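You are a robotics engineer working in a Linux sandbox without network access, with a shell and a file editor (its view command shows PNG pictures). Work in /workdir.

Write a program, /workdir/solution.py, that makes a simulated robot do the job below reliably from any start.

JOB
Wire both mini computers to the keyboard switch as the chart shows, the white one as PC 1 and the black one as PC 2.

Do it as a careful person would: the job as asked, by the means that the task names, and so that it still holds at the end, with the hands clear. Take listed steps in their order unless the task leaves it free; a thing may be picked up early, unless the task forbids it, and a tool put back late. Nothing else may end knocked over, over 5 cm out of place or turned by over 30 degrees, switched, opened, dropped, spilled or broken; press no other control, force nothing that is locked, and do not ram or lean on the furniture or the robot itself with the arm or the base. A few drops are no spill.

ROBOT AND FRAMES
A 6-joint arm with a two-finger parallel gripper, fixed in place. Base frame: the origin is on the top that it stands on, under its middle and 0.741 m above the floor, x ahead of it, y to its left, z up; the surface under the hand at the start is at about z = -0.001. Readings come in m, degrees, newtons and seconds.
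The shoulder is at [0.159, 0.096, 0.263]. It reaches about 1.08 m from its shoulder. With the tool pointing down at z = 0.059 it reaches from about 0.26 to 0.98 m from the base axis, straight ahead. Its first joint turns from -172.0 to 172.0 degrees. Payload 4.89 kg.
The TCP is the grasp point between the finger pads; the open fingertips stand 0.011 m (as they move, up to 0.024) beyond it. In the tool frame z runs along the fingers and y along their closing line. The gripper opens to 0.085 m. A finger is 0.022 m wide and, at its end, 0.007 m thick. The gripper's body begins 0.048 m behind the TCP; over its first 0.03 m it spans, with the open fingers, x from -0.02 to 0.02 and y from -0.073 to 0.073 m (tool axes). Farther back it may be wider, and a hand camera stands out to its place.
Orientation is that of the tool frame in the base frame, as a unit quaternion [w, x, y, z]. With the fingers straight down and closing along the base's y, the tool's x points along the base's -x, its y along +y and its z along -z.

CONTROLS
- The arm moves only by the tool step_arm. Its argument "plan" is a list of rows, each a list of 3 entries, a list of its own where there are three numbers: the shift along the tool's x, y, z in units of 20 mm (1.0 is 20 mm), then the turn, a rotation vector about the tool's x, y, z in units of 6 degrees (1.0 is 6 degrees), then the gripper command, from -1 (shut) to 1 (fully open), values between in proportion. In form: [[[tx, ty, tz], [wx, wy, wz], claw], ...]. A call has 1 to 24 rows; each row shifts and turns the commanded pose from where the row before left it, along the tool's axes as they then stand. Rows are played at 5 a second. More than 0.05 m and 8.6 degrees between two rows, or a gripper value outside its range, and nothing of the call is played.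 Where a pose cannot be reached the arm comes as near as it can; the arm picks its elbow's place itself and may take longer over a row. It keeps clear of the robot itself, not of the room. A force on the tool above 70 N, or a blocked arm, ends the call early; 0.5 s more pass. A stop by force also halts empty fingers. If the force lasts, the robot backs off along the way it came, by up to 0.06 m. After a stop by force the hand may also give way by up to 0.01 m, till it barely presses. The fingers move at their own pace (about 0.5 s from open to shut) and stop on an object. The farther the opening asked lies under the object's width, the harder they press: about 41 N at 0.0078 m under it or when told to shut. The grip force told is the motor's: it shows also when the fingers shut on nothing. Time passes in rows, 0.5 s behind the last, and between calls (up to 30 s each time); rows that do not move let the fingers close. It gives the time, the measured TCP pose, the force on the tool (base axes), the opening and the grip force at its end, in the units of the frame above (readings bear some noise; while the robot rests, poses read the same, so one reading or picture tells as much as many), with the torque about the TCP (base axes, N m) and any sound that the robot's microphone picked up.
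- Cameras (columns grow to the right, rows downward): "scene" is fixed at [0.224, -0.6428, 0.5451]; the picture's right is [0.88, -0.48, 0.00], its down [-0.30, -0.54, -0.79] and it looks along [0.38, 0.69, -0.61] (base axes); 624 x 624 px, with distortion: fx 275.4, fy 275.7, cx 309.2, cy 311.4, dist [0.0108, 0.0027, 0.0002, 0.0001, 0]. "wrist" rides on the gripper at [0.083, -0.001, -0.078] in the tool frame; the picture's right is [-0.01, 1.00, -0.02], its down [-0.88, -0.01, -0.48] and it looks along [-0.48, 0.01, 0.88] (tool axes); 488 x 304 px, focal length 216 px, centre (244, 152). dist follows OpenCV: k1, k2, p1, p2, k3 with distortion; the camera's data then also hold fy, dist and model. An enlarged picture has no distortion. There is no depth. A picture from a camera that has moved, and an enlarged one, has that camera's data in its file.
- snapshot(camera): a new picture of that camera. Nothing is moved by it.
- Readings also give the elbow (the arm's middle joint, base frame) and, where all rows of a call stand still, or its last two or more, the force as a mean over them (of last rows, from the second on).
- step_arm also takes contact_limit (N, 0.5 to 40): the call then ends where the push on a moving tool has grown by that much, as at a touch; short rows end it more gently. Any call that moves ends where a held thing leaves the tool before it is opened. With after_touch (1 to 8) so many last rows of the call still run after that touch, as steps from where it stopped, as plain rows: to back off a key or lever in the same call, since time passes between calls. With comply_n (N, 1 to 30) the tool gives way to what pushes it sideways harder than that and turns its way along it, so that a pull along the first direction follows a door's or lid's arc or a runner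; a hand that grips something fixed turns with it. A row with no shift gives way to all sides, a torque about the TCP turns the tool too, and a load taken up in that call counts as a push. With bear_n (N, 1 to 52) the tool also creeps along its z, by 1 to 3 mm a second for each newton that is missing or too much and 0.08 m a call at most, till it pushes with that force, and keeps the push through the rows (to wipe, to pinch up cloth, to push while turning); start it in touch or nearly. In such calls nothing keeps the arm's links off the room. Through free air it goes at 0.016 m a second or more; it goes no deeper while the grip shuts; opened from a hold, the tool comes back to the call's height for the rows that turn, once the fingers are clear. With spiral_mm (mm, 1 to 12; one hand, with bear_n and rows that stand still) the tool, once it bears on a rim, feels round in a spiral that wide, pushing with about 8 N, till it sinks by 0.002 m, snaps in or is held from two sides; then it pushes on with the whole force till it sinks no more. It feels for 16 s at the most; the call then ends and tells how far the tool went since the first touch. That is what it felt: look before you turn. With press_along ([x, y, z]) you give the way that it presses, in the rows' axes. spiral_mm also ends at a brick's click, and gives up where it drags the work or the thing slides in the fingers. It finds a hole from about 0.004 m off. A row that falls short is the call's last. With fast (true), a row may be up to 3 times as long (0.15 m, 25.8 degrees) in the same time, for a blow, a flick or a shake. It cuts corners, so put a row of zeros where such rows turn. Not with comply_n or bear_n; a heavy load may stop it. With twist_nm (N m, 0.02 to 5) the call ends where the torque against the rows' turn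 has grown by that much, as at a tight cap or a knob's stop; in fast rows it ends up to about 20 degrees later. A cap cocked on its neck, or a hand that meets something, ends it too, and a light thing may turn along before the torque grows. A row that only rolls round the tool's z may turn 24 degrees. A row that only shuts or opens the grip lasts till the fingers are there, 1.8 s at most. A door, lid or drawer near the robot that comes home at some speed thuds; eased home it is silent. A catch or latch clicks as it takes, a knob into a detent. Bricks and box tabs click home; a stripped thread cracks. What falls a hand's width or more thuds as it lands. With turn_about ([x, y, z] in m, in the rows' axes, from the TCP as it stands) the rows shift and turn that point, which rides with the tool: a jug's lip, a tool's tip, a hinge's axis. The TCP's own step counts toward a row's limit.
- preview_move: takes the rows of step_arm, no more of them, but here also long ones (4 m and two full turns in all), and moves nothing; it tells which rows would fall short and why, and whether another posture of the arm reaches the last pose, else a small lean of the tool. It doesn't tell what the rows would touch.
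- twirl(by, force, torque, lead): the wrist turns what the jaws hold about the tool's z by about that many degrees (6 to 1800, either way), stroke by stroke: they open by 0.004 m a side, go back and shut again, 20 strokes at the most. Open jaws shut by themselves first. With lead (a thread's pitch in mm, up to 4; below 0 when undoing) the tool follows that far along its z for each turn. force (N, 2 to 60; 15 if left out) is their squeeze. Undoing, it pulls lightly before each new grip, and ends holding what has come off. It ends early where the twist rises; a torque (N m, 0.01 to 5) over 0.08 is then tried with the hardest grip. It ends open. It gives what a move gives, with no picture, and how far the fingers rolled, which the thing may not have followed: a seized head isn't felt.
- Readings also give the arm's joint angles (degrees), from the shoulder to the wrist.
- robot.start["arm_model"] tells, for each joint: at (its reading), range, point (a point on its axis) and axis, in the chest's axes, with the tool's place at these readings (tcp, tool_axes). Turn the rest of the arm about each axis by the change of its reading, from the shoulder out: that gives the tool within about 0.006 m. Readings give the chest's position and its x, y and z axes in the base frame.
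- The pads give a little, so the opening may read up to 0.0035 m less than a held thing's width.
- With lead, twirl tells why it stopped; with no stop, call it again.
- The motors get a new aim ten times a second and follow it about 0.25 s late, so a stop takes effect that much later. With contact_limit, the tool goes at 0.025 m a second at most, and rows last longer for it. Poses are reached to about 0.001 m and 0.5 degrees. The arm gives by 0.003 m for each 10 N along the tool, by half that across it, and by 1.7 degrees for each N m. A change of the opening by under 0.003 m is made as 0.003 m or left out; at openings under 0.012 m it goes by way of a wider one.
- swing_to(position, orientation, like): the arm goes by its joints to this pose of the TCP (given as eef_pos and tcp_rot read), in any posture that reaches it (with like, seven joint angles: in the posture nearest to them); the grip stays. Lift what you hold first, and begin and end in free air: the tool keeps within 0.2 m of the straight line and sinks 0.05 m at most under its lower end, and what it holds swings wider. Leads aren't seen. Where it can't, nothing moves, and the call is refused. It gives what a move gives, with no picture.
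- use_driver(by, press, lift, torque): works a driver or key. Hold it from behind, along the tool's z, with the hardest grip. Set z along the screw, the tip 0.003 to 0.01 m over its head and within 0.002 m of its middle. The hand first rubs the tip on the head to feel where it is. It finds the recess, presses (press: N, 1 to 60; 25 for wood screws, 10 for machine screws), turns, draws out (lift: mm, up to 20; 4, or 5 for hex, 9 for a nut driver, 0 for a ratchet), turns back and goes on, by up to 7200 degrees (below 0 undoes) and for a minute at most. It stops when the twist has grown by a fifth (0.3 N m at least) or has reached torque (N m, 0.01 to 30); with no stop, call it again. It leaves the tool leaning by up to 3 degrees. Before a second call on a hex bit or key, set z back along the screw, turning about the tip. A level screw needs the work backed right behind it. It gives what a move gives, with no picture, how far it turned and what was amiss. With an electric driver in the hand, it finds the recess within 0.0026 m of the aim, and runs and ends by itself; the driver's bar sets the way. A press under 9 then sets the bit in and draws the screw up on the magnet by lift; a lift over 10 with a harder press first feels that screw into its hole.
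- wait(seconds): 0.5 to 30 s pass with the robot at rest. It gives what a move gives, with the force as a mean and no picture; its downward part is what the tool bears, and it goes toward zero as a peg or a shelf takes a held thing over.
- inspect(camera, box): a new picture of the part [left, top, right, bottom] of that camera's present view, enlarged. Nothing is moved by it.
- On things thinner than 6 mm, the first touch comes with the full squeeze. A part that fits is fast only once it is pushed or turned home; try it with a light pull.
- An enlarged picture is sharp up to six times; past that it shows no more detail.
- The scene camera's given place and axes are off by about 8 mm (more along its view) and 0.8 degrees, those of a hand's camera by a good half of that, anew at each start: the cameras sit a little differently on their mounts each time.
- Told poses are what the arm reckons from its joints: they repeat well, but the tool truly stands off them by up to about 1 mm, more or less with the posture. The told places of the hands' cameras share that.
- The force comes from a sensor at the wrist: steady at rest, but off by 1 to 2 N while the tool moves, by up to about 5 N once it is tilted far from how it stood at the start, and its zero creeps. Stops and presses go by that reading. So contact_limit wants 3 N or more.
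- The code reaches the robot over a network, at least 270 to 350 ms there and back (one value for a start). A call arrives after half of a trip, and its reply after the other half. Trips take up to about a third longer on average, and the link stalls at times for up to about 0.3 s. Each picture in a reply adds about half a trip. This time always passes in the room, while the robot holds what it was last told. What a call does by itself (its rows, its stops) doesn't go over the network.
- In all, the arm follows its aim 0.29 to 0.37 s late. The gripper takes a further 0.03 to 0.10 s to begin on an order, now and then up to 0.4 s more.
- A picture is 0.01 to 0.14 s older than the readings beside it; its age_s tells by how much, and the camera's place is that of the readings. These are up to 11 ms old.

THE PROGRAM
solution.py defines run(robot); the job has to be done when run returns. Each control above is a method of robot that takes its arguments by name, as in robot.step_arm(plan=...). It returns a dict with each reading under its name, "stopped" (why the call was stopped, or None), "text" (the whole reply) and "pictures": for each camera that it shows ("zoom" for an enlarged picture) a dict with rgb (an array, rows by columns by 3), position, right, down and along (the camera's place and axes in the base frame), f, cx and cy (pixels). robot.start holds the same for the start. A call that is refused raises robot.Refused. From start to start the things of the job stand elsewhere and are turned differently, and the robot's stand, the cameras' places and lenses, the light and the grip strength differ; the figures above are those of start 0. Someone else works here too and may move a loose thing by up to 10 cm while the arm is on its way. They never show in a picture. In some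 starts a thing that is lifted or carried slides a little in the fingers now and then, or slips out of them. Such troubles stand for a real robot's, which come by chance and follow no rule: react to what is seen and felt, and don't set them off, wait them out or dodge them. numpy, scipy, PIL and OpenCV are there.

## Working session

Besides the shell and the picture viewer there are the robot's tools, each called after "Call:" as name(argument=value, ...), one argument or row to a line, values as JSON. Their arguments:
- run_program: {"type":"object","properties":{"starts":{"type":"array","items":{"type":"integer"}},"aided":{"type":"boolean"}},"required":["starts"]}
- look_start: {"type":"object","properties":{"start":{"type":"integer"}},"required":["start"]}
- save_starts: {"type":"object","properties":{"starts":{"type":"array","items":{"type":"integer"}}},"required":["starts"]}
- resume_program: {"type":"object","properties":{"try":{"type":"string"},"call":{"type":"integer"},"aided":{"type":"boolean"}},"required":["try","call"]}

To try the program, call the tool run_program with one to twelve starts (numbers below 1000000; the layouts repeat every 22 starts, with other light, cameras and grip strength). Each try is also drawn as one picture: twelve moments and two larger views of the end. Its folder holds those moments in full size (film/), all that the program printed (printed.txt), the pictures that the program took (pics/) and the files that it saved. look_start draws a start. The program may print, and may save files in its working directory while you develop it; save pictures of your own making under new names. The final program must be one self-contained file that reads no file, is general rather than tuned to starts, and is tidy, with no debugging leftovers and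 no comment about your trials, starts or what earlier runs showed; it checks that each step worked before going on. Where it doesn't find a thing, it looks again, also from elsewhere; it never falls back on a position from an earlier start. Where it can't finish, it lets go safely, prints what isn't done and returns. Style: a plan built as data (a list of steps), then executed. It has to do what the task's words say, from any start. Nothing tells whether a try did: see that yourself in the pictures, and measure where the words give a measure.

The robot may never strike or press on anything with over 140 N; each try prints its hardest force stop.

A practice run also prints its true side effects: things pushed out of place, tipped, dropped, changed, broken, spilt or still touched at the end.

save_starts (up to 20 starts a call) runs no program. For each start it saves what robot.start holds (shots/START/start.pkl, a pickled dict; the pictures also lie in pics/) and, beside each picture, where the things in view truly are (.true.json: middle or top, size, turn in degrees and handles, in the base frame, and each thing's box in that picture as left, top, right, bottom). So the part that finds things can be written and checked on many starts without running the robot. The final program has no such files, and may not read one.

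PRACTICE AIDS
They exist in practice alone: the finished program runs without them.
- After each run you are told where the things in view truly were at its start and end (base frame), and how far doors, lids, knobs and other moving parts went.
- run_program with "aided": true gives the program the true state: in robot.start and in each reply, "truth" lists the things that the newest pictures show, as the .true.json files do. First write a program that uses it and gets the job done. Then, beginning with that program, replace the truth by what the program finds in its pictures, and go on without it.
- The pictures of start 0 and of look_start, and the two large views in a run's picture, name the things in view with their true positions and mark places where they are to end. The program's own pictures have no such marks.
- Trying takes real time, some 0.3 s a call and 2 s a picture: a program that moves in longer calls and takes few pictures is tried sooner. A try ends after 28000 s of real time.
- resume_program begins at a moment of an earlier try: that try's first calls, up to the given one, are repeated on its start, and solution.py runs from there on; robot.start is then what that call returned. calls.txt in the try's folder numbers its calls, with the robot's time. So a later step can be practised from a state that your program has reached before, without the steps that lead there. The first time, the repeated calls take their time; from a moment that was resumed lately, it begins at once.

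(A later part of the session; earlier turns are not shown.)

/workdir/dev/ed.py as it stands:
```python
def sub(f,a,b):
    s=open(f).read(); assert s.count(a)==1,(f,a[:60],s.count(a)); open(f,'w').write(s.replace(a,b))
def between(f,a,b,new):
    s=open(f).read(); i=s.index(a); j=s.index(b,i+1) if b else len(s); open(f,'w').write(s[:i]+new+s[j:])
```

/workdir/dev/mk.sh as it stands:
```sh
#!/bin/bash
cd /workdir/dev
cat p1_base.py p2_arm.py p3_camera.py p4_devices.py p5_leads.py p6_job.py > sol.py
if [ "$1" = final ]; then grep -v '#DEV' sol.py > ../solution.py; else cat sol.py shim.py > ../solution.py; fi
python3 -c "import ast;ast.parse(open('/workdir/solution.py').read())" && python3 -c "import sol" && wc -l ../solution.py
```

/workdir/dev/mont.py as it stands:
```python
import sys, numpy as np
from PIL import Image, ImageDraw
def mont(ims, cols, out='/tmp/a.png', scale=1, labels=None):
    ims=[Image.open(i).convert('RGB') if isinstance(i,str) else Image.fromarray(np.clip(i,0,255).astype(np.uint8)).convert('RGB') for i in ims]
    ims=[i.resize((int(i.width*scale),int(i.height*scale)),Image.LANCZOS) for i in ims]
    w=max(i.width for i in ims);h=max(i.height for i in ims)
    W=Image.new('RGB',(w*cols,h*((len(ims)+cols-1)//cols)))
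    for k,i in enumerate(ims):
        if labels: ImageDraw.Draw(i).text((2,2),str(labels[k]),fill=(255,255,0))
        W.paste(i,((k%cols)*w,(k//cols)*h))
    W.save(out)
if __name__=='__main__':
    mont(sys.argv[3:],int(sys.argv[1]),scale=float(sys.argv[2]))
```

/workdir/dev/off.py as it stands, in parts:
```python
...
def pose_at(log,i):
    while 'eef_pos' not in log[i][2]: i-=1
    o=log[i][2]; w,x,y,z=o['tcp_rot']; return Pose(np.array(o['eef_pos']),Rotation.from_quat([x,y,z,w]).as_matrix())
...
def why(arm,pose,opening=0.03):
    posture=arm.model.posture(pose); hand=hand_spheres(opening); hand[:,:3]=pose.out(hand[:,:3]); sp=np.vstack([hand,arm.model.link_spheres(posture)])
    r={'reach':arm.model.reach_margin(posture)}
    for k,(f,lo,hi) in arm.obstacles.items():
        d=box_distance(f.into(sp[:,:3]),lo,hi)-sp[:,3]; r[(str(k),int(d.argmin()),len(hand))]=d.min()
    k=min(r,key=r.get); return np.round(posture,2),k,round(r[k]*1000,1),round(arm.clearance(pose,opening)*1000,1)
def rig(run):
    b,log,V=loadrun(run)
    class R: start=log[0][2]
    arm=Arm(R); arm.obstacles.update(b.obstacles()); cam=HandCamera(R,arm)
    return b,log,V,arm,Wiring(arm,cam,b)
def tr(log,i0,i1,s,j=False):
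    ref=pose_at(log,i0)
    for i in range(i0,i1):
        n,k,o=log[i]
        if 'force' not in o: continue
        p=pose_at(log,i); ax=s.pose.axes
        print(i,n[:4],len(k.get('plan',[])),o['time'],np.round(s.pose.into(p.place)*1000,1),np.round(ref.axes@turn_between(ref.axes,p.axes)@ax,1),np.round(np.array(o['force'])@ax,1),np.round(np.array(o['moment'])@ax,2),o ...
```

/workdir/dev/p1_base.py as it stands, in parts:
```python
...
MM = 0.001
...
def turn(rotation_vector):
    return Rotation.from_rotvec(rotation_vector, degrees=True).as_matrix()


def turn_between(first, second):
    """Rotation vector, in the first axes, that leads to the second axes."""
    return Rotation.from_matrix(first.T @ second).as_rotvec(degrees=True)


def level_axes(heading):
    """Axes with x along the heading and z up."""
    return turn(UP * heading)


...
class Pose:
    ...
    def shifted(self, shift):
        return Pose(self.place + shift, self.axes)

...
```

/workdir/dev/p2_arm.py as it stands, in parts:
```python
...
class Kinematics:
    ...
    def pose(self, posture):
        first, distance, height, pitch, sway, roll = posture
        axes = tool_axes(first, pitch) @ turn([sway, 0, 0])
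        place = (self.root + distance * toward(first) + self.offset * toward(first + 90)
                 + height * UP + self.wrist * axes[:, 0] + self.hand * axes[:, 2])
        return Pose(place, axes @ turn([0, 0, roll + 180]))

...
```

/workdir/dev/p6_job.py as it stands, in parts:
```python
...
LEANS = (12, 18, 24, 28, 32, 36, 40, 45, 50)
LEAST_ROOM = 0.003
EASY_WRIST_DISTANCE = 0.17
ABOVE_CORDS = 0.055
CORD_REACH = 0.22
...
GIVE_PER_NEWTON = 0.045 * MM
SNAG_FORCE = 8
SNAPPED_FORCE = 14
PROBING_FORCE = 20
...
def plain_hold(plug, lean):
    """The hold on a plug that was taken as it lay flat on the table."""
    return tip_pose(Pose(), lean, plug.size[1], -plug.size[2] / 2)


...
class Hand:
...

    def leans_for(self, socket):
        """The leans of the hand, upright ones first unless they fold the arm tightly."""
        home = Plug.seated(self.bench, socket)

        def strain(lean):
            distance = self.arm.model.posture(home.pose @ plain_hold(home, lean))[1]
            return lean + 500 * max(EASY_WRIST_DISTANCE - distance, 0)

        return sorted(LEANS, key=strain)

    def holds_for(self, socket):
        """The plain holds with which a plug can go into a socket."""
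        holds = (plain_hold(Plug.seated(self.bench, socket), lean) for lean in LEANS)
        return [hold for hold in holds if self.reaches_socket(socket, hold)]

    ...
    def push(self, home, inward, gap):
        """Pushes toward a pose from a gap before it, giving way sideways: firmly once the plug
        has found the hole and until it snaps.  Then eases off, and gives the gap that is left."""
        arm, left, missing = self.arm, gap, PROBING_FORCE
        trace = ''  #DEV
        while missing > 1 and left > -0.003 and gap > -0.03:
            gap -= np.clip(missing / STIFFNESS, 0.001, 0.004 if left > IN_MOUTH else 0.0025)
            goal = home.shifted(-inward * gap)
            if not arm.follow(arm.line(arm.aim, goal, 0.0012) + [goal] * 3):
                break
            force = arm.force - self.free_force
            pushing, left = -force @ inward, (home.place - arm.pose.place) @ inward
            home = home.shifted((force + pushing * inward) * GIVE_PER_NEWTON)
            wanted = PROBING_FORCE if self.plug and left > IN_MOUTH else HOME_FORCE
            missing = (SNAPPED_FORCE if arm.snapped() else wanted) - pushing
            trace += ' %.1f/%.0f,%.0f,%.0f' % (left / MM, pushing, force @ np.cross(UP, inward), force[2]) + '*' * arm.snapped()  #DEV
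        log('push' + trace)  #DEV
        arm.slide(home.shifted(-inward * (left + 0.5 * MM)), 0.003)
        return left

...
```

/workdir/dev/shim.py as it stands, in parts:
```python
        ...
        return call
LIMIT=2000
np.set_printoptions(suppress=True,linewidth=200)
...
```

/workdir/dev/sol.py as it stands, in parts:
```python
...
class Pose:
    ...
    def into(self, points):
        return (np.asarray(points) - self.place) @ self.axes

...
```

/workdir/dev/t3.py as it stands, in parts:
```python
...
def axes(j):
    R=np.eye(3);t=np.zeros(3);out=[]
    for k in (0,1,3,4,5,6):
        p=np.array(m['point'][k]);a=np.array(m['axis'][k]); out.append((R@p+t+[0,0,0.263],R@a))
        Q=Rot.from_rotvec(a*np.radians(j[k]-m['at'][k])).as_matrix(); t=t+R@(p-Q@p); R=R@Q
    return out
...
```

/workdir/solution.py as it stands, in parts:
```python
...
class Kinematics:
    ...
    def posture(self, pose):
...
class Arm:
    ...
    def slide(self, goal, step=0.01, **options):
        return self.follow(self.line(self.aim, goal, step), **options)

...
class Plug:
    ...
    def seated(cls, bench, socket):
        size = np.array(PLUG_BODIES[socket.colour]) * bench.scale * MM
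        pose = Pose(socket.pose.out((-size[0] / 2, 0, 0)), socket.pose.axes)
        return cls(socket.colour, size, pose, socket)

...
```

View /workdir/runs/026_start7/film.png

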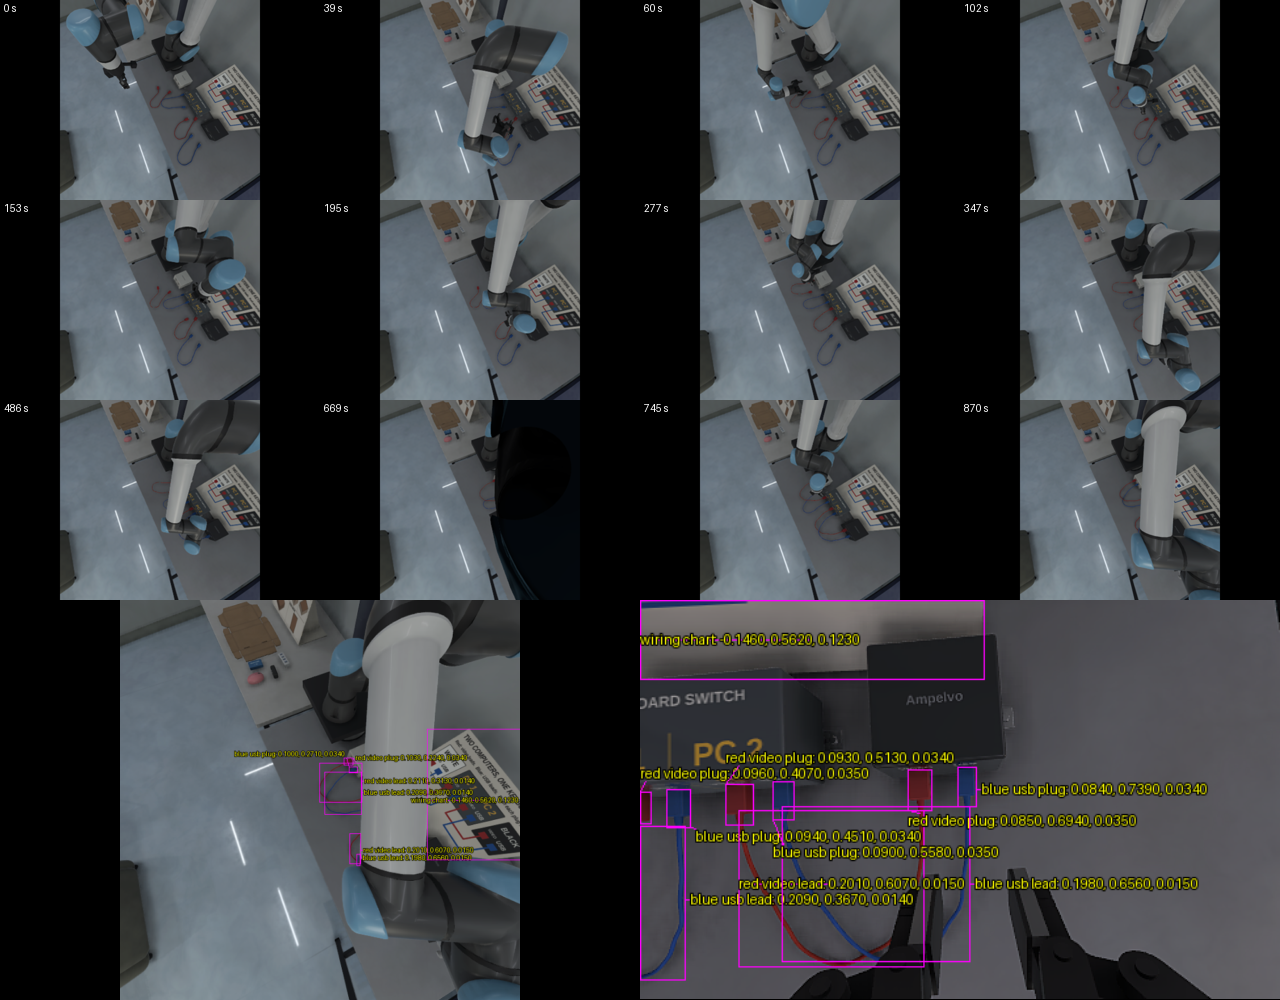

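```bash
cd /workdir/dev; cat > q.py <<'E'
from off import *
import glob,os
b,log,V,arm,w=rig('026_start7'); tr(log,405,426,b.sockets[1],True); print(why(arm,pose_at(log,410),0.017)); print(log[411][2]['stopped'])
# chatter vs posture
for d in sorted(glob.glob('/workdir/runs/026_start*')):
    b,log,V,arm,w=rig(os.path.basename(d))
    for k,s in enumerate(b.sockets[:3]):
        I=[i for i in range(70,len(log)) if log[i][0]=='step_arm' and log[i][2].get('mean force') and log[i][2]['gripper_force']>20 and np.linalg.norm(s.pose.into(pose_at(log,i).place)-(-0.028,0,0.02))<0.012]
        if not I: continue
        dev=[np.linalg.norm(np.array(log[i][2]['force'])-log[i][2]['mean force']) for i in I]
        r=why(arm,pose_at(log,I[-1]),0.02)
        print(d[-1],k,'chatter %.0f'%max(dev),r[0],r[1],r[2],r[3],log[I[-1]][2]['joint angles'][3:5])
E
python3 q.py; grep -A3 "^\[27[0-9]\|^\[28[0-9]\|^\[29[0-9]" ../runs/026_start7/out.txt | grep push
```

```text
405 wait 0 749.9 [-91.4  -0.3  41.8] [0. 0. 0.] [-0.7  1.2 -1.1] [-0.18 -0.1  -0.03] 0.0164 [31.6, 5.5, 0.0, 148.5, 138.1, 81.1, 28.0]
407 step 9 753.1 [-37.1   0.5  21.5] [0. 0. 0.] [-0.7  0.7 -0.8] [-0.14 -0.06  0.02] 0.0164 [37.1, 7.5, 0.0, 154.2, 146.7, 79.6, 33.5]
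408 step 1 754.2 [-31.8  -0.9  21.6] [0. 0. 0.] [-0.9  0.7 -0.9] [-0.13 -0.09  0.03] 0.0164 [38.0, 7.5, 0.0, 154.4, 147.0, 79.4, 34.3]
409 wait 0 755.5 [-31.9  -0.9  21.6] [0. 0. 0.] [-0.7  0.7 -0.9] [-0.13 -0.07  0.01] 0.0164 [37.9, 7.5, 0.0, 154.4, 147.0, 79.5, 34.3]
410 step 7 757.8 [-28.1  -0.2  22.2] [ 0.2  0.2 -0.4] [ -2.   -1.  -11.1] [-0.27  0.13 -0.12] 0.0164 [38.5, 7.0, 0.0, 154.8, 147.2, 79.5, 35.2]
411 step 7 759.6 [-27.2   0.3  21.1] [ 0.1  0.6 -0.6] [-9.2 -4.5  3.2] [-0.3   0.07 -0.18] 0.0164 [38.6, 7.2, 0.0, 155.2, 148.3, 79.6, 35.5]
412 step 1 761.2 [-27.4  -0.   19.3] [ 0.5 -0.  -0.2] [-11.   -2.   20.1] [-0.37 -0.38 -0.14] 0.0164 [38.7, 7.9, 0.0, 154.7, 147.8, 79.6, 35.3]
413 step 2 762.5 [-36.8   0.8  21.8] [ 0.4 -0.2 -0.3] [-0.2  0.8 -0.7] [-0.12 -0.01 -0.01] 0.0164 [37.2, 7.5, 0.0, 154.0, 146.4, 79.7, 33.7]
414 step 1 763.7 [-32.1  -0.   21.5] [ 0.3 -0.1 -0.2] [-1.4  1.6 -0.9] [-0.26 -0.19 -0.03] 0.0164 [37.9, 7.5, 0.0, 154.4, 146.9, 79.6, 34.4]
415 wait 0 765.0 [-32.2  -0.   21.5] [ 0.3 -0.1 -0.2] [-1.1  1.4 -0.9] [-0.23 -0.15 -0.02] 0.0164 [37.8, 7.5, 0.0, 154.4, 146.8, 79.6, 34.4]
416 step 7 767.4 [-28.4  -0.8  20.2] [ 0.3  0.1 -0.2] [-2.6  2.  -2.4] [-0.17  0.04  0.03] 0.0164 [38.5, 7.7, 0.0, 154.6, 147.6, 79.5, 35.0]
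417 step 7 769.7 [-26.   -0.2  16.8] [ 0.3  1.2 -0.3] [ -7.7  -5.1 -39.8] [-0.33  1.07 -0.2 ] 0.0164 [39.4, 8.5, 0.0, 155.4, 150.3, 80.0, 36.2]
418 step 6 771.8 [-25.9  -0.3  16.8] [ 0.3  1.6 -0.2] [-16.9   2.2 -17.4] [-0.26  0.64 -0.04] 0.0164 [39.6, 8.5, 0.0, 155.6, 150.8, 80.2, 36.4]
419 step 6 774.0 [-25.8  -0.3  17. ] [ 0.2  1.9 -0.2] [-22.9   3.5 -15.3] [-0.17  0.73  0.02] 0.0164 [39.8, 8.4, 0.0, 155.7, 151.1, 80.3, 36.5]
420 step 6 776.1 [-25.6  -0.3  17.1] [ 0.3  2.2 -0.1] [-28.7   5.8 -12.5] [-0.3   0.8  -0.03] 0.0164 [40.0, 8.3, 0.0, 155.8, 151.3, 80.4, 36.7]
421 step 6 778.2 [-25.3  -0.4  17.1] [0.3 2.4 0. ] [-33.8   5.5 -13. ] [0.01 1.   0.22] 0.0164 [40.1, 8.3, 0.0, 155.9, 151.6, 80.5, 36.8]
422 step 6 780.3 [-24.5  -0.4  17.5] [0.2 2.8 0. ] [-39.5   8.6  -5. ] [-0.17  0.92  0.06] 0.0164 [40.5, 8.1, 0.0, 156.0, 151.9, 80.7, 37.1]
423 step 6 782.5 [-24.2  -0.4  17.7] [0.3 3.1 0. ] [-44.1   6.4 -11. ] [0.05 1.07 0.26] 0.0164 [40.6, 8.0, 0.0, 156.1, 152.3, 80.8, 37.4]
424 step 6 784.6 [-23.9  -0.6  18. ] [ 0.2  3.6 -0.1] [-50.6   6.6  -8.7] [-0.32  1.19  0.02] 0.0164 [41.0, 7.9, 0.0, 156.3, 152.7, 81.1, 37.9]
425 step 5 786.5 [-23.4  -0.5  18.3] [ 0.1  3.9 -0.1] [-56.1   6.   -8.2] [0.58 1.4  0.19] 0.0164 [41.2, 7.8, 0.0, 156.6, 153.3, 81.1, 38.1]
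(array([ 38.23,   0.17,   0.05, -14.55,  10.42,  35.04]), ('0', 22, 61), np.float64(12.9), np.float64(12.9))
stopped in row 5: the force on the tool passed its limit at 71 N (the readings are from after the stop); the commanded pose is now the measured one
0 0 chatter 7 [-60.97   0.2    0.04 -29.97 -12.61  39.77] ('0', 48, 61) 7.2 7.2 [151.5, 133.1]
0 1 chatter 8 [-77.85   0.16   0.06 -26.25   6.93  13.87] ('0', 22, 61) 5.5 5.5 [156.0, 133.8]
0 2 chatter 12 [-47.87   0.24   0.05  -8.38   7.94  44.73] ('1', 48, 61) 5.6 5.6 [145.2, 151.1]
2 0 chatter 7 [-78.38   0.16   0.05 -38.45   7.05   8.9 ] ('0', 48, 61) 9.3 9.3 [157.0, 125.2]
2 1 chatter 2 [-66.05   0.16   0.05 -28.69  12.05  20.6 ] ('0', 48, 61) 6.1 6.1 [156.3, 132.2]
2 2 chatter 2 [-35.45   0.25   0.04  -6.56   9.09  53.86] ('1', 22, 61) 5.9 5.9 [144.1, 152.5]
3 0 chatter 10 [ 27.71   0.17   0.04 -28.21  13.05  22.99] ('0', 48, 61) 9.4 9.4 [155.9, 135.6]
3 1 chatter 16 [47.34  0.16  0.04 -7.53  7.58 45.46] ('0', 48, 61) 4.1 4.1 [157.6, 159.5]
3 2 chatter 1 [61.44  0.31  0.04 -5.78  9.54 59.7 ] ('1', 22, 61) 6.1 6.1 [136.0, 151.4]
4 0 chatter 1 [-76.35   0.17   0.05 -34.64   4.75   6.91] ('0', 22, 61) 7.9 7.9 [155.3, 126.7]
4 1 chatter 17 [-64.44   0.17   0.06 -25.77   8.74  17.97] ('0', 48, 61) 5.4 5.4 [155.0, 133.6]
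4 2 chatter 0 [-36.28   0.25   0.04  -7.69   8.62  47.61] ('1', 22, 61) 5.7 5.7 [143.6, 151.2]
5 0 chatter 1 [-29.91   0.17   0.03 -47.26  12.3   11.07] ('0', 22, 61) 11.3 11.3 [156.0, 123.1]
5 1 chatter 0 [-15.42   0.17   0.04 -31.2   17.08  25.97] ('0', 48, 61) 9.6 9.6 [156.1, 133.1]
5 2 chatter 1 [15.52  0.26  0.04 -5.52 10.25 61.45] ('1', 22, 61) 7.3 7.3 [143.0, 154.2]
6 0 chatter 1 [-29.05   0.17   0.02 -46.63  15.87  14.62] ('0', 22, 61) 11.6 11.6 [156.1, 126.0]
6 1 chatter 2 [-14.32   0.17   0.04 -29.72  19.8   30.92] ('0', 22, 61) 8.7 8.7 [155.9, 136.8]
6 2 chatter 15 [15.45  0.27  0.03 -4.78  9.97 65.59] ('1', 22, 61) 6.9 6.9 [140.9, 155.6]
7 0 chatter 0 [ 25.04   0.17   0.05 -27.48  10.97  20.1 ] ('0', 48, 61) 8.9 8.9 [156.1, 134.4]
7 1 chatter 26 [ 40.86   0.16   0.04 -11.1    8.81  37.81] ('0', 48, 61) 8.8 8.8 [156.6, 153.3]
7 2 chatter 3 [58.88  0.3   0.04 -5.86  9.22 56.34] ('1', 22, 61) 6.5 6.5 [137.4, 151.0]
9 0 chatter 35 [ 39.91   0.16   0.04 -13.4   10.03  36.76] ('0', 48, 61) 8.3 8.3 [157.0, 152.2]
9 1 chatter 8 [50.76  0.2   0.04 -7.58  8.2  48.48] ('0', 22, 61) 4.2 4.2 [152.1, 157.0]
9 2 chatter 2 [62.71  0.34  0.03 -5.57  9.79 60.39] ('1', 22, 61) 6.7 6.7 [130.9, 149.1]
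[289 529] push 8.2/3,1,3 7.0/8,0,1 5.8/16,2,2 5.6/21,2,1 5.4/27,3,-0 3.6/30,1,-1 3.5/35,0,-2 3.2/41,1,-2 3.0/47,1,-3 2.8/52,1,-2 2.6/54,2,-2
[312 574] push 5.0/-0,0,-0 4.0/3,-0,-1 3.8/9,-1,-1 3.6/14,-0,-1 3.2/21,1,-1 3.0/27,1,-2 2.8/32,1,-1 2.6/38,2,-1 2.5/44,3,-0 -1.5/40,-1,-5*
```

```bash
cd /workdir/dev; cat > q.py <<'E'
from off import *
b,log,V,arm,w=rig('026_start7'); tr(log,274,292,b.sockets[6])
for i in range(274,292):
    if log[i][2].get('truth'): print(i,[ (np.round(Plug.seated(b,b.sockets[6]).pose.into(t['centre'])*1000,1),t['tilt']) for t in log[i][2]['truth'] if 'video plug' in t['name'] and np.linalg.norm(t['centre']-b.sockets[6].pose.place)<0.04],end='')
E
python3 q.py; cat > e10.py <<'E'
def run(robot):
    np.set_printoptions(suppress=True)
    def P(o):
        w,x,y,z=o['tcp_rot']; return Pose(np.array(o['eef_pos']),Rotation.from_quat([x,y,z,w]).as_matrix())
    def T(o):
        t=min([t for t in o['truth'] if 'plug' in t['name']],key=lambda t:np.linalg.norm(t['centre']-P(o).place)); return np.array(t['centre']),t['tilt']
    o=robot.wait(seconds=0.5); p0=aim=P(o); ax=level_axes(p0.heading); f0=np.array(o['force']); t0=T(o)[0]
    def go(goals,rest=3):
        nonlocal aim,o
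        rows=[[(a.into(b.place)/0.02).tolist(),(turn_between(a.axes,b.axes)/6).tolist(),-1] for a,b in zip([aim]+goals,goals)]
        o=robot.step_arm(plan=rows+[[[0,0,0],[0,0,0],-1]]*rest); aim=goals[-1]
    for name,W in (('c0',0),('c1.5',1.5),('c-1',-1),('none',None)):
        line=name; base=aim
        for i in range(17):
            f=(np.array(o.get('mean force') or o['force'])-f0)@ax
            base=base.shifted(ax@(0.008 if i==0 else 0.002,f[1]*0.045*MM,f[2]*0.045*MM))
            rot=p0.axes@turn_between(p0.axes,P(o).axes)@ax
            if W is not None and rot[1]>W and i: base=Pose(base.place,turn(ax[:,1]*(W-rot[1]))@base.axes)
            go([Pose((aim.place+base.place)/2,base.axes),base])
            f=(np.array(o.get('mean force') or o['force'])-f0)@ax
            line+=' %.1f/%.0f(%.0f,%d)%s'%(10.5-((P(o).place-p0.place)@ax)[0]*1000,-f[0],10.5-((T(o)[0]-t0)@ax)[0]*1000,T(o)[1],o.get('heard') or '')
            if o.get('heard') or -f[0]>56: break
        line+=' out'
        for i in range(14):
            go([aim.shifted(ax@(-0.003,0,0))]); f=(np.array(o.get('mean force') or o['force'])-f0)@ax; line+=' %.0f'%f[0]
            if o.get('heard') or ((aim.place-p0.place)@ax)[0]<0: break
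        print(line)
        go([Pose(aim.place+(p0.place-aim.place)*k/4,p0.axes) for k in (1,2,3,4)]); aim=P(o); go([p0])
E
cat p1_base.py e10.py > ../solution.py
```

```text
274 wait 0 499.7 [-97.8  -0.3  39.3] [0. 0. 0.] [-1.9  2.5 -1. ] [-0.28 -0.22 -0.18] 0.0204 
276 step 9 502.9 [-43.8  -0.6  19.8] [0. 0. 0.] [-1.5  1.4 -1.5] [-0.18 -0.19 -0.05] 0.0204 
277 step 1 504.0 [-39.    0.6  19.6] [-0.  -0.1 -0. ] [-2.7  2.1 -0.8] [-0.23 -0.24 -0.13] 0.0204 
278 wait 0 505.3 [-39.1   0.6  19.5] [-0.  -0.1 -0. ] [-2.7  2.  -1.2] [-0.24 -0.28 -0.12] 0.0204 
279 step 7 507.6 [-36.8  -0.5  20.5] [-0.  -0.1 -0. ] [-5.5  2.7  2.5] [-0.16 -0.29 -0.04] 0.0204 
280 step 7 510.0 [-35.6  -0.5  20.9] [-0.1  0.4 -0. ] [-10.9   2.3   0.1] [-0.22 -0.03 -0.1 ] 0.0204 
281 step 7 512.3 [-34.4  -0.8  21.1] [-0.1  0.7  0.1] [-19.2   3.8   0.6] [-0.14 -0.06 -0.01] 0.0204 
282 step 6 514.4 [-34.2  -0.9  21.4] [-0.1  1.1  0.1] [-24.4   4.8  -0.1] [-0.13  0.2  -0.01] 0.0204 
283 step 6 516.6 [-34.   -0.8  21.6] [-0.1  1.5 -0. ] [-29.9   4.7  -1.4] [-0.14  0.36 -0.02] 0.0204 
284 step 6 518.7 [-32.2  -0.7  21.7] [-0.   1.7 -0.2] [-32.7   3.1  -1.9] [-0.18  0.46 -0.1 ] 0.0204 
285 step 6 520.8 [-32.1  -0.5  21.8] [-0.2  1.9 -0.3] [-37.    1.6  -2.7] [-0.16  0.63 -0.1 ] 0.0204 
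286 step 6 523.0 [-31.8  -0.5  22. ] [-0.1  2.2 -0.3] [-44.    2.9  -3.3] [-0.09  0.78 -0.08] 0.0204 
287 step 6 525.1 [-31.6  -0.5  22.2] [-0.1  2.6 -0.5] [-49.7   2.9  -4.5] [-0.09  0.88 -0.11] 0.0204 
288 step 6 527.2 [-31.4  -0.4  22.3] [-0.1  2.8 -0.4] [-54.7   3.2  -2.8] [-0.07  0.96 -0.12] 0.0204 
289 step 4 529.0 [-31.2  -0.5  22.4] [-0.   2.9 -0.4] [-56.8   4.5  -3.1] [-0.11  0.99 -0.09] 0.0204 
290 step 8 531.5 [-32.3  -0.4  20.5] [-0.1 -0.1 -0.1] [-6.2  1.9  2.1] [-0.21 -0.32 -0.09] 0.0204 
274 []275 []276 [(array([-15.5,  -0.2,  -0.2]), 87)]277 [(array([-10.5,   0.6,  -0.2]), 88)]278 [(array([-10.5,   0.6,  -0.2]), 87)]279 [(array([-8.5, -0.5,  0.8]), 88)]280 [(array([-7.5, -0.5,  0.8]), 87)]281 [(array([-6.5, -0.5,  0.8]), 87)]282 [(array([-6.5, -0.5,  0.8]), 86)]283 [(array([-6.5, -0.5,  0.8]), 86)]284 [(array([-4.5, -0.6,  0.8]), 86)]285 [(array([-4.5, -0.6,  0.8]), 86)]286 [(array([-4.5, -0.6,  1.8]), 85)]287 [(array([-4.5, -0.6,  1.8]), 85)]288 [(array([-3.5, -0.7,  1.8]), 85)]289 [(array([-3.5, -0.7,  1.8]), 84)]290 [(array([-3.5, -0.7,  0.8]), 88)]291 [(array([-3.5, -0.7,  0.8]), 88)]
```

Call:
resume_program(
  try="026_start7",
  call=278,
  aided=true,
)

```text
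start 7: the program ran to its end; ended at 658 s after 82 calls; force stops 0; side effects: ks video lead two b is still touched; picture: runs/027_start7/film.png
truly, at the start (base frame, m): red video lead middle [0.316, 0.325, -0.002]; red video plug middle [0.264, 0.219, 0.002], turned 163.0 degrees; red video plug middle [0.184, 0.3, 0.002], turned 107.0 degrees; blue usb lead middle [0.218, 0.392, -0.002]; blue usb plug middle [0.081, 0.37, 0.001], turned 90.0 degrees; blue usb plug middle [0.128, 0.476, 0.001], turned 67.0 degrees; red video lead middle [0.224, 0.638, -0.002]; red video plug middle [0.156, 0.576, 0.002], turned 93.0 degrees; red video plug middle [0.085, 0.6, 0.002], turned 119.0 degrees; blue usb lead middle [0.281, 0.791, -0.002]; blue usb plug middle [0.186, 0.701, 0.001], turned 110.0 degrees; blue usb plug middle [0.164, 0.78, 0.001], turned 115.0 degrees
truly, at the end (base frame, m): red video lead middle [0.242, 0.22, 0.005]; blue usb lead middle [0.205, 0.404, 0.007]; blue usb plug middle [0.094, 0.451, 0.035], turned 92.0 degrees; red video lead middle [0.21, 0.608, 0.016]; red video plug middle [0.093, 0.513, 0.034], turned 93.0 degrees; red video plug middle [0.107, 0.692, 0.035], turned 93.0 degrees; blue usb lead middle [0.199, 0.653, 0.016]; blue usb plug middle [0.09, 0.558, 0.034], turned 92.0 degrees; blue usb plug middle [0.084, 0.739, 0.034], turned 90.0 degrees; wiring chart middle [-0.146, 0.562, 0.123], turned 90.0 degrees
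c0 7.3/8(8,87) 6.5/12(7,87) 6.4/17(7,87) 6.2/19(7,87) 4.4/22(5,87) 4.3/25(5,87) 4.4/30(5,88) 4.2/36(5,87) 0.0/32(1,88)snap out -26 -19 -10 -3 2 10 18 24 17
c1.5 6.9/10(8,87) 6.3/13(7,87) 6.1/17(7,87) 5.8/22(7,86) 4.4/22(5,86) 4.2/28(5,86) 4.2/31(5,86) 4.0/36(5,85) 0.0/33(1,87)snap out -24 -19 -11 -2 3 11 17 25 17
c-1 7.0/8(8,87) 6.9/13(7,88) 6.7/18(7,88) 6.5/23(7,88) 6.4/26(7,88) 4.2/27(5,88) 4.3/31(5,88) 4.2/36(5,88) 4.0/41(4,88) 3.9/46(4,88) 0.3/40(1,89)snap out -34 -28 -20 -13 -7 1 8 14 21 28
none 7.2/9(8,87) 6.1/12(7,87) 5.9/17(7,86) 5.8/20(7,86) 5.5/25(7,86) 5.3/28(7,86) 3.7/31(5,86) 3.6/34(5,85) 3.5/39(5,85) 3.3/44(5,85) 2.9/49(5,84) 2.7/51(4,84) 2.4/56(4,84) out -50 -45 -35
```

```bash
cd /workdir/dev; cat > q.py <<'E'
from ed import *
f='p6_job.py'
sub(f,'''            home = home.shifted((force + pushing * inward) * GIVE_PER_NEWTON)
''','''            tilt = turn_between(arm.pose.axes, straight)
            home = Pose(home.place + (force + pushing * inward) * GIVE_PER_NEWTON,
                        home.axes @ turn(tilt - np.clip(tilt, -HARMLESS_TILT, HARMLESS_TILT)))
''')
sub(f,'''        arm, left, missing = self.arm, gap, PROBING_FORCE
''','''        arm, straight, left, missing = self.arm, home.axes, gap, PROBING_FORCE
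''')
sub(f,'''        arm.slide(home.shifted(-inward * (left + 0.5 * MM)), 0.003)''','''        arm.slide(Pose(home.place - inward * (left + 0.5 * MM), straight), 0.003)''')
sub(f,'''"""Pushes toward a pose from a gap before it, giving way sideways: firmly once the plug
        has found the hole and until it snaps.  Then eases off, and gives the gap that is left."""''','''"""Pushes straight toward a pose from a gap before it, giving way sideways: firmly once the
        plug has found the hole and until it snaps.  Then eases off; gives the gap that is left."""''')
sub(f,'SNAG_FORCE = 8\n','HARMLESS_TILT = 1.0\nSNAG_FORCE = 8\n')
between(f,'    def leans_for(self','    def holds_for','''    def leans_for(self, socket):
        """The leans of the hand, the best first: upright, except near the base, where the
        folded arm is so stiff that an upright hand chatters in contact."""
        home = Plug.seated(self.bench, socket)
        distance = {lean: self.arm.model.posture(home.pose @ plain_hold(home, lean))[1] for lean in LEANS}
        best = STEADY_LEAN if distance[LEANS[0]] < STIFF_WRIST_DISTANCE else 0
        return sorted(LEANS, key=lambda lean: abs(lean - best) + 500 * max(TIGHT_WRIST_DISTANCE - distance[lean], 0))

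''')
sub(f,'EASY_WRIST_DISTANCE = 0.17\n','STEADY_LEAN = 38\nSTIFF_WRIST_DISTANCE = 0.22\nTIGHT_WRIST_DISTANCE = 0.17\n')
E
python3 q.py; ./mk.sh; sed -i 's/^LIMIT=2000/LIMIT=1700/' ../solution.py
cat > b2.sh <<'E'
#!/bin/bash
# only the steps that were not plain
./brief.sh "$@" | sed -E 's/ [0-9]\.[0-9]{2} [0-9]\.[0-9]{2} dz [-0-9.]+ \[[^]]*\]( t90)?//g; s/ g6.0//; s/\/[0-9]+s / /; s/ \| G[-0-9.]+(\([-0-9.]+\))?( |$)/ /g;s/ \| G[-0-9.]+(\([-0-9.]+\))?( |$)/ /g' | awk '/^$/{next} {n=gsub(/ P-?[0-9]/,"&"); if(!/^#/ && n==1 && /\*/ && !/</ && !/\?/){match($0,/L[0-9]+/); l=substr($0,RSTART,RLENGTH); match($0,/\/[0-9]+\*/); printf "%s%s ", l, substr($0,RSTART,RLENGTH); next} print (/^#/?"\n":"") $0}' | cut -c1-${W:-420}
E
chmod +x b2.sh
```

```text
1835 ../solution.py
```

Call:
run_program(
  starts=[22,23,24,25,26,27,28,29,30,31],
  aided=true,
)

```text
start 22: the program ran to its end; ended at 811 s after 440 calls; force stops 0; side effects: none; picture: runs/028_start22/film.png
truly, at the start (base frame, m): red video lead middle [0.207, -0.296, 0.001]; red video plug middle [0.273, -0.165, 0.005], turned -43.0 degrees; red video plug middle [0.301, -0.269, 0.005], turned -14.0 degrees; blue usb lead middle [0.373, -0.242, 0.001]; blue usb plug middle [0.328, -0.122, 0.004], turned 10.0 degrees; blue usb plug middle [0.418, -0.127, 0.004], turned -16.0 degrees; red video lead middle [0.54, -0.248, 0.003]; red video plug middle [0.505, -0.128, 0.005], turned -12.0 degrees; red video plug middle [0.59, -0.138, 0.005], turned 1.0 degrees; blue usb lead middle [0.633, -0.324, 0.001]; blue usb plug middle [0.585, -0.196, 0.004], turned 10.0 degrees; blue usb plug middle [0.733, -0.23, 0.004], turned -32.0 degrees; wiring chart middle [0.471, 0.137, 0.13],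 turned -3.0 degrees
truly, at the end (base frame, m): red video lead middle [0.283, -0.214, 0.018]; red video plug middle [0.206, -0.098, 0.036], turned -3.0 degrees; red video plug middle [0.39, -0.11, 0.036], turned -4.0 degrees; blue usb lead middle [0.339, -0.217, 0.016]; blue usb plug middle [0.251, -0.1, 0.036], turned -3.0 degrees; blue usb plug middle [0.433, -0.111, 0.036], turned -4.0 degrees; red video lead middle [0.583, -0.23, 0.019]; red video plug middle [0.493, -0.115, 0.036], turned -3.0 degrees; red video plug middle [0.675, -0.125, 0.036], turned -3.0 degrees; blue usb lead middle [0.617, -0.232, 0.018]; blue usb plug middle [0.536, -0.117, 0.036], turned -3.0 degrees; blue usb plug middle [0.72, -0.127, 0.036], turned -3.0 degrees; wiring chart middle [0.471, 0.137, 0.13], turned -3.0 degrees
Done: all eight plugs are home.
real 662 cpu 48

start 23: the simulator could not run this start; take another

start 24: the program ran to its end; ended at 820 s after 451 calls; force stops 0; side effects: none; picture: runs/028_start24/film.png
truly, at the start (base frame, m): red video lead middle [0.198, -0.303, 0.002]; red video plug middle [0.216, -0.187, 0.006], turned -24.0 degrees; red video plug middle [0.288, -0.21, 0.006], turned -38.0 degrees; blue usb lead middle [0.405, -0.189, 0.002]; blue usb plug middle [0.45, -0.081, 0.005], turned -50.0 degrees; blue usb plug middle [0.487, -0.102, 0.005], turned -29.0 degrees; red video lead middle [0.633, -0.18, 0.002]; red video plug middle [0.533, -0.126, 0.006], turned 10.0 degrees; red video plug middle [0.62, -0.034, 0.006], turned 24.0 degrees; blue usb lead middle [0.77, -0.173, 0.002]; blue usb plug middle [0.692, -0.079, 0.005], turned 12.0 degrees; blue usb plug middle [0.826, -0.036, 0.005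], turned -16.0 degrees
truly, at the end (base frame, m): red video lead middle [0.328, -0.152, 0.018]; red video plug middle [0.238, -0.041, 0.038], turned 0.0 degrees; red video plug middle [0.422, -0.041, 0.038], turned 0.0 degrees; blue usb lead middle [0.381, -0.151, 0.019]; blue usb plug middle [0.284, -0.04, 0.038], turned 0.0 degrees; blue usb plug middle [0.465, -0.04, 0.038], turned -2.0 degrees; red video lead middle [0.62, -0.151, 0.016]; red video plug middle [0.527, -0.04, 0.038], turned 0.0 degrees; red video plug middle [0.708, -0.04, 0.037], turned 0.0 degrees; blue usb lead middle [0.665, -0.15, 0.019]; blue usb plug middle [0.571, -0.039, 0.038], turned 0.0 degrees; blue usb plug middle [0.754, -0.038, 0.038], turned 0.0 degrees; wiring chart middle [0.531, 0.204, 0.125], turned 2.0 degrees
the USB socket of PC 2: the plug slid in the fingers
Done: all eight plugs are home.
real 655 cpu 49

start 25: the program ran to its end; ended at 884 s after 464 calls; force stops 0; side effects: none; picture: runs/028_start25/film.png
truly, at the start (base frame, m): red video lead middle [0.277, 0.302, -0.005]; red video plug middle [0.184, 0.201, -0.002], turned 125.0 degrees; red video plug middle [0.15, 0.342, -0.002], turned 86.0 degrees; blue usb lead middle [0.298, 0.452, -0.005]; blue usb plug middle [0.18, 0.396, -0.003], turned 94.0 degrees; blue usb plug middle [0.185, 0.501, -0.003], turned 98.0 degrees; red video lead middle [0.219, 0.686, -0.005]; red video plug middle [0.159, 0.592, -0.002], turned 135.0 degrees; red video plug middle [0.109, 0.617, -0.002], turned 129.0 degrees; blue usb lead middle [0.159, 0.872, -0.005]
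truly, at the end (base frame, m): red video lead middle [0.196, 0.329, 0.01]; red video plug middle [0.088, 0.234, 0.029], turned 92.0 degrees; red video plug middle [0.084, 0.418, 0.029], turned 91.0 degrees; blue usb lead middle [0.195, 0.367, 0.012]; blue usb plug middle [0.085, 0.279, 0.029], turned 91.0 degrees; blue usb plug middle [0.083, 0.461, 0.03], turned 91.0 degrees; red video lead middle [0.19, 0.613, 0.01]; red video plug middle [0.081, 0.521, 0.029], turned 91.0 degrees; red video plug middle [0.076, 0.703, 0.029], turned 91.0 degrees; blue usb lead middle [0.188, 0.653, 0.012]; blue usb plug middle [0.079, 0.564, 0.029], turned 92.0 degrees; blue usb plug middle [0.074, 0.748, 0.029], turned 91.0 degrees; wiring chart middle [-0.155, 0.468, 0.129], turned 93.0 degrees
truly, parts that move: flat parts box inner wall turns from 90 (shut) to 0 (open) degrees: 0 at the start, 0 to 0 on the way, 0 at the end; flat parts box wall top turns from 90 (shut) to 0 (open) degrees: -0 at the start, -0 to -0 on the way, -0 at the end
Done: all eight plugs are home.
real 704 cpu 60

start 26: the program ran to its end; ended at 1700 s after 899 calls; force stops 0; side effects: none; picture: runs/028_start26/film.png
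truly, at the start (base frame, m): red video lead middle [0.38, -0.345, 0.002]; red video plug middle [0.298, -0.227, 0.005], turned 42.0 degrees; red video plug middle [0.378, -0.258, 0.005], turned 45.0 degrees; blue usb lead middle [0.44, -0.199, 0.002]; blue usb plug middle [0.369, -0.091, 0.004], turned 27.0 degrees; blue usb plug middle [0.417, -0.09, 0.004], turned 28.0 degrees; red video lead middle [0.556, -0.211, 0.002]; red video plug middle [0.528, -0.116, 0.005], turned -32.0 degrees; red video plug middle [0.56, -0.082, 0.005], turned 10.0 degrees; blue usb lead middle [0.718, -0.139, 0.002]; blue usb plug middle [0.705, -0.035, 0.004], turned -26.0 degrees; blue usb plug middle [0.793, -0.018, 0.004], turned -22.0 degrees
truly, at the end (base frame, m): red video lead middle [0.336, -0.167, 0.018]; red video plug middle [0.237, -0.065, 0.037], turned 8.0 degrees; red video plug middle [0.419, -0.047, 0.037], turned 5.0 degrees; blue usb lead middle [0.385, -0.161, 0.018]; blue usb plug middle [0.281, -0.059, 0.037], turned 5.0 degrees; blue usb plug middle [0.463, -0.042, 0.037], turned 5.0 degrees; red video lead middle [0.633, -0.137, 0.015]; red video plug middle [0.523, -0.037, 0.037], turned 6.0 degrees; red video plug middle [0.704, -0.02, 0.037], turned 5.0 degrees; blue usb lead middle [0.716, -0.133, 0.018]; blue usb plug middle [0.698, -0.028, 0.004], turned -2.0 degrees; blue usb plug middle [0.748, -0.015, 0.038], turned 3.0 degrees
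the video socket of the white computer: the plug did not go in
the video socket of PC 1: the plug did not go in
the video socket of PC 1: the plug did not go in
the video socket of PC 2: the plug did not go in
the video socket of PC 2: the plug did not go in
the video socket of PC 2: the plug did not go in
the USB socket of PC 2: the plug could not be brought into the open
the USB socket of PC 2: the plug cannot be freed
the USB socket of PC 2: the plug cannot be freed
the USB socket of PC 2: the plug cannot be freed
the USB socket of PC 2: the plug cannot be freed
the USB socket of PC 2: the plug cannot be freed
the USB socket of PC 2: the socket is empty
the USB socket of PC 2: the plug cannot be freed
the USB socket of PC 2: the plug cannot be freed
dev limit
real 1313 cpu 150

start 27: the program ran to its end; ended at 1083 s after 554 calls; force stops 0; side effects: none; picture: runs/028_start27/film.png
truly, at the start (base frame, m): red video lead middle [0.344, 0.037, -0.002]; red video plug middle [0.234, 0.079, 0.002], turned 19.0 degrees; red video plug middle [0.279, 0.145, 0.002], turned 59.0 degrees; blue usb lead middle [0.515, 0.251, -0.002]; blue usb plug middle [0.377, 0.217, 0.001], turned 104.0 degrees; blue usb plug middle [0.431, 0.276, 0.001], turned 131.0 degrees; red video lead middle [0.594, 0.343, -0.002]; red video plug middle [0.472, 0.366, 0.002], turned 62.0 degrees; red video plug middle [0.505, 0.43, 0.002], turned 62.0 degrees; blue usb lead middle [0.659, 0.33, -0.001]; blue usb plug middle [0.531, 0.373, 0.001], turned 62.0 degrees; blue usb plug middle [0.638, 0.464, 0.001], turned 19.0 degrees
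truly, at the end (base frame, m): red video lead middle [0.351, 0.133, 0.014]; red video plug middle [0.199, 0.139, 0.035], turned 44.0 degrees; red video plug middle [0.331, 0.264, 0.034], turned 44.0 degrees; blue usb lead middle [0.372, 0.151, 0.015]; blue usb plug middle [0.233, 0.172, 0.035], turned 45.0 degrees; blue usb plug middle [0.363, 0.297, 0.035], turned 44.0 degrees; red video lead middle [0.549, 0.319, 0.015]; red video plug middle [0.409, 0.339, 0.035], turned 44.0 degrees; red video plug middle [0.539, 0.464, 0.035], turned 44.0 degrees; blue usb lead middle [0.585, 0.354, 0.016]; blue usb plug middle [0.441, 0.371, 0.035], turned 44.0 degrees; blue usb plug middle [0.572, 0.497, 0.035], turned 44.0 degrees
the USB socket of PC 1: the plug did not go in
the USB socket of PC 2: the plug did not go in
the video socket of PC 1: the plug slid in the fingers
Done: all eight plugs are home.
real 863 cpu 68

start 28: the program ran to its end; ended at 848 s after 458 calls; force stops 0; side effects: none; picture: runs/028_start28/film.png
truly, at the start (base frame, m): red video lead middle [0.383, 0.096, -0.007]; red video plug middle [0.254, 0.114, -0.003], turned 87.0 degrees; red video plug middle [0.324, 0.211, -0.003], turned 44.0 degrees; blue usb lead middle [0.514, 0.126, -0.007]; blue usb plug middle [0.399, 0.173, -0.004], turned 51.0 degrees; blue usb plug middle [0.444, 0.229, -0.004], turned 51.0 degrees; red video lead middle [0.498, 0.197, -0.004]; red video plug middle [0.517, 0.318, -0.003], turned -27.0 degrees; red video plug middle [0.542, 0.302, -0.003], turned -12.0 degrees; blue usb lead middle [0.723, 0.477, -0.007]; blue usb plug middle [0.591, 0.452, -0.004], turned 85.0 degrees; blue usb plug middle [0.624, 0.497, -0.004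], turned 115.0 degrees
truly, at the end (base frame, m): red video lead middle [0.345, 0.119, 0.01]; red video plug middle [0.209, 0.152, 0.03], turned 40.0 degrees; red video plug middle [0.35, 0.268, 0.03], turned 39.0 degrees; blue usb lead middle [0.388, 0.155, 0.01]; blue usb plug middle [0.245, 0.183, 0.03], turned 40.0 degrees; blue usb plug middle [0.384, 0.297, 0.03], turned 40.0 degrees; red video lead middle [0.572, 0.306, 0.009]; red video plug middle [0.433, 0.336, 0.029], turned 40.0 degrees; red video plug middle [0.572, 0.451, 0.03], turned 40.0 degrees; blue usb lead middle [0.608, 0.337, 0.011]; blue usb plug middle [0.467, 0.366, 0.03], turned 40.0 degrees; blue usb plug middle [0.607, 0.482, 0.03], turned 40.0 degrees
the video socket of the white computer: the plug did not go in
Done: all eight plugs are home.
real 676 cpu 56

start 29: the program ran to its end; ended at 25 s after 15 calls; force stops 0; side effects: none; picture: runs/028_start29/film.png
truly, at the start (base frame, m): red video lead middle [0.319, 0.325, -0.002]; red video plug middle [0.267, 0.219, 0.002], turned 163.0 degrees; red video plug middle [0.187, 0.298, 0.002], turned 109.0 degrees; blue usb lead middle [0.22, 0.392, -0.002]; blue usb plug middle [0.082, 0.37, 0.001], turned 90.0 degrees; blue usb plug middle [0.13, 0.476, 0.001], turned 67.0 degrees; red video lead middle [0.225, 0.638, -0.002]; red video plug middle [0.157, 0.575, 0.002], turned 94.0 degrees; red video plug middle [0.087, 0.6, 0.002], turned 119.0 degrees; blue usb lead middle [0.283, 0.791, -0.002]; blue usb plug middle [0.188, 0.701, 0.001], turned 110.0 degrees; blue usb plug middle [0.166, 0.78, 0.001], turned 115.0 degrees; wiring chart middle [-0.144, 0.562, 0.123], turned 90.0 degrees
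truly, at the end (base frame, m): red video lead middle [0.319, 0.325, -0.002]; red video plug middle [0.267, 0.219, 0.002], turned 163.0 degrees; red video plug middle [0.187, 0.298, 0.002], turned 109.0 degrees; blue usb lead middle [0.22, 0.392, -0.002]; blue usb plug middle [0.082, 0.37, 0.001], turned 90.0 degrees; blue usb plug middle [0.13, 0.476, 0.001], turned 67.0 degrees; red video lead middle [0.225, 0.638, -0.002]; red video plug middle [0.157, 0.575, 0.002], turned 94.0 degrees; red video plug middle [0.087, 0.6, 0.002], turned 119.0 degrees; blue usb lead middle [0.283, 0.791, -0.002]; blue usb plug middle [0.188, 0.701, 0.001], turned 110.0 degrees; blue usb plug middle [0.166, 0.78, 0.001], turned 115.0 degrees
Not done: nothing is wired, as the switch's lettering could not be measured.
real 15 cpu 2

start 30: the program ran to its end; ended at 958 s after 471 calls; force stops 0; side effects: none; picture: runs/028_start30/film.png
truly, at the start (base frame, m): red video lead middle [0.409, 0.106, -0.003]; red video plug middle [0.277, 0.12, 0.0], turned 68.0 degrees; red video plug middle [0.336, 0.191, 0.0], turned 102.0 degrees; blue usb lead middle [0.377, 0.425, -0.003]; blue usb plug middle [0.331, 0.331, -0.001], turned 156.0 degrees; blue usb plug middle [0.262, 0.352, -0.001], turned 129.0 degrees; red video lead middle [0.384, 0.533, -0.003]; red video plug middle [0.28, 0.476, 0.0], turned 102.0 degrees; red video plug middle [0.256, 0.536, 0.0], turned 102.0 degrees; blue usb lead middle [0.471, 0.672, -0.003]; blue usb plug middle [0.354, 0.624, -0.001], turned 83.0 degrees; blue usb plug middle [0.355, 0.683, -0.001], turned 109.0 degrees; wiring chart middle [-0.006, 0.534, 0.126], turned 88.0 degrees
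truly, at the end (base frame, m): red video lead middle [0.321, 0.242, 0.013]; red video plug middle [0.2, 0.177, 0.034], turned 83.0 degrees; red video plug middle [0.224, 0.357, 0.033], turned 83.0 degrees; blue usb lead middle [0.327, 0.296, 0.013]; blue usb plug middle [0.205, 0.224, 0.034], turned 83.0 degrees; blue usb plug middle [0.227, 0.403, 0.034], turned 83.0 degrees; red video lead middle [0.358, 0.541, 0.013]; red video plug middle [0.236, 0.465, 0.034], turned 83.0 degrees; red video plug middle [0.258, 0.643, 0.034], turned 83.0 degrees; blue usb lead middle [0.363, 0.592, 0.015]; blue usb plug middle [0.24, 0.51, 0.034], turned 83.0 degrees; blue usb plug middle [0.262, 0.69, 0.034], turned 83.0 degrees; wiring chart middle [-0.006, 0.534, 0.126], turned 88.0 degrees
the USB socket of PC 2: the plug cannot be freed
the USB socket of PC 2: the plug cannot be freed
the USB socket of PC 2: the plug cannot be freed
Done: all eight plugs are home.
real 835 cpu 163

start 31: the program ran to its end; ended at 753 s after 418 calls; force stops 0; side effects: none; picture: runs/028_start31/film.png
truly, at the start (base frame, m): red video lead middle [0.223, 0.328, -0.006]; red video plug middle [0.156, 0.222, -0.002], turned 118.0 degrees; red video plug middle [0.101, 0.294, -0.002], turned 133.0 degrees; blue usb lead middle [0.323, 0.397, -0.006]; blue usb plug middle [0.176, 0.417, -0.003], turned 91.0 degrees; blue usb plug middle [0.261, 0.432, -0.003], turned 104.0 degrees; red video lead middle [0.256, 0.644, -0.006]; red video plug middle [0.164, 0.573, -0.002], turned 95.0 degrees; red video plug middle [0.12, 0.664, -0.002], turned 108.0 degrees; blue usb lead middle [0.193, 0.855, -0.006]; blue usb plug middle [0.105, 0.765, -0.003], turned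 126.0 degrees; blue usb plug middle [0.085, 0.816, -0.003], turned 123.0 degrees; wiring chart middle [-0.144, 0.474, 0.125], turned 84.0 degrees
truly, at the end (base frame, m): red video lead middle [0.204, 0.361, 0.011]; red video plug middle [0.095, 0.266, 0.03], turned 92.0 degrees; red video plug middle [0.09, 0.449, 0.03], turned 92.0 degrees; blue usb lead middle [0.201, 0.406, 0.01]; blue usb plug middle [0.093, 0.311, 0.03], turned 92.0 degrees; blue usb plug middle [0.088, 0.493, 0.03], turned 92.0 degrees; red video lead middle [0.195, 0.643, 0.01]; red video plug middle [0.087, 0.554, 0.03], turned 92.0 degrees; red video plug middle [0.08, 0.735, 0.03], turned 92.0 degrees; blue usb lead middle [0.192, 0.695, 0.011]; blue usb plug middle [0.084, 0.598, 0.03], turned 92.0 degrees; blue usb plug middle [0.078, 0.781, 0.03], turned 92.0 degrees; wiring chart middle [-0.144, 0.474, 0.125], turned 84.0 degrees
Done: all eight plugs are home.
real 634 cpu 47
```

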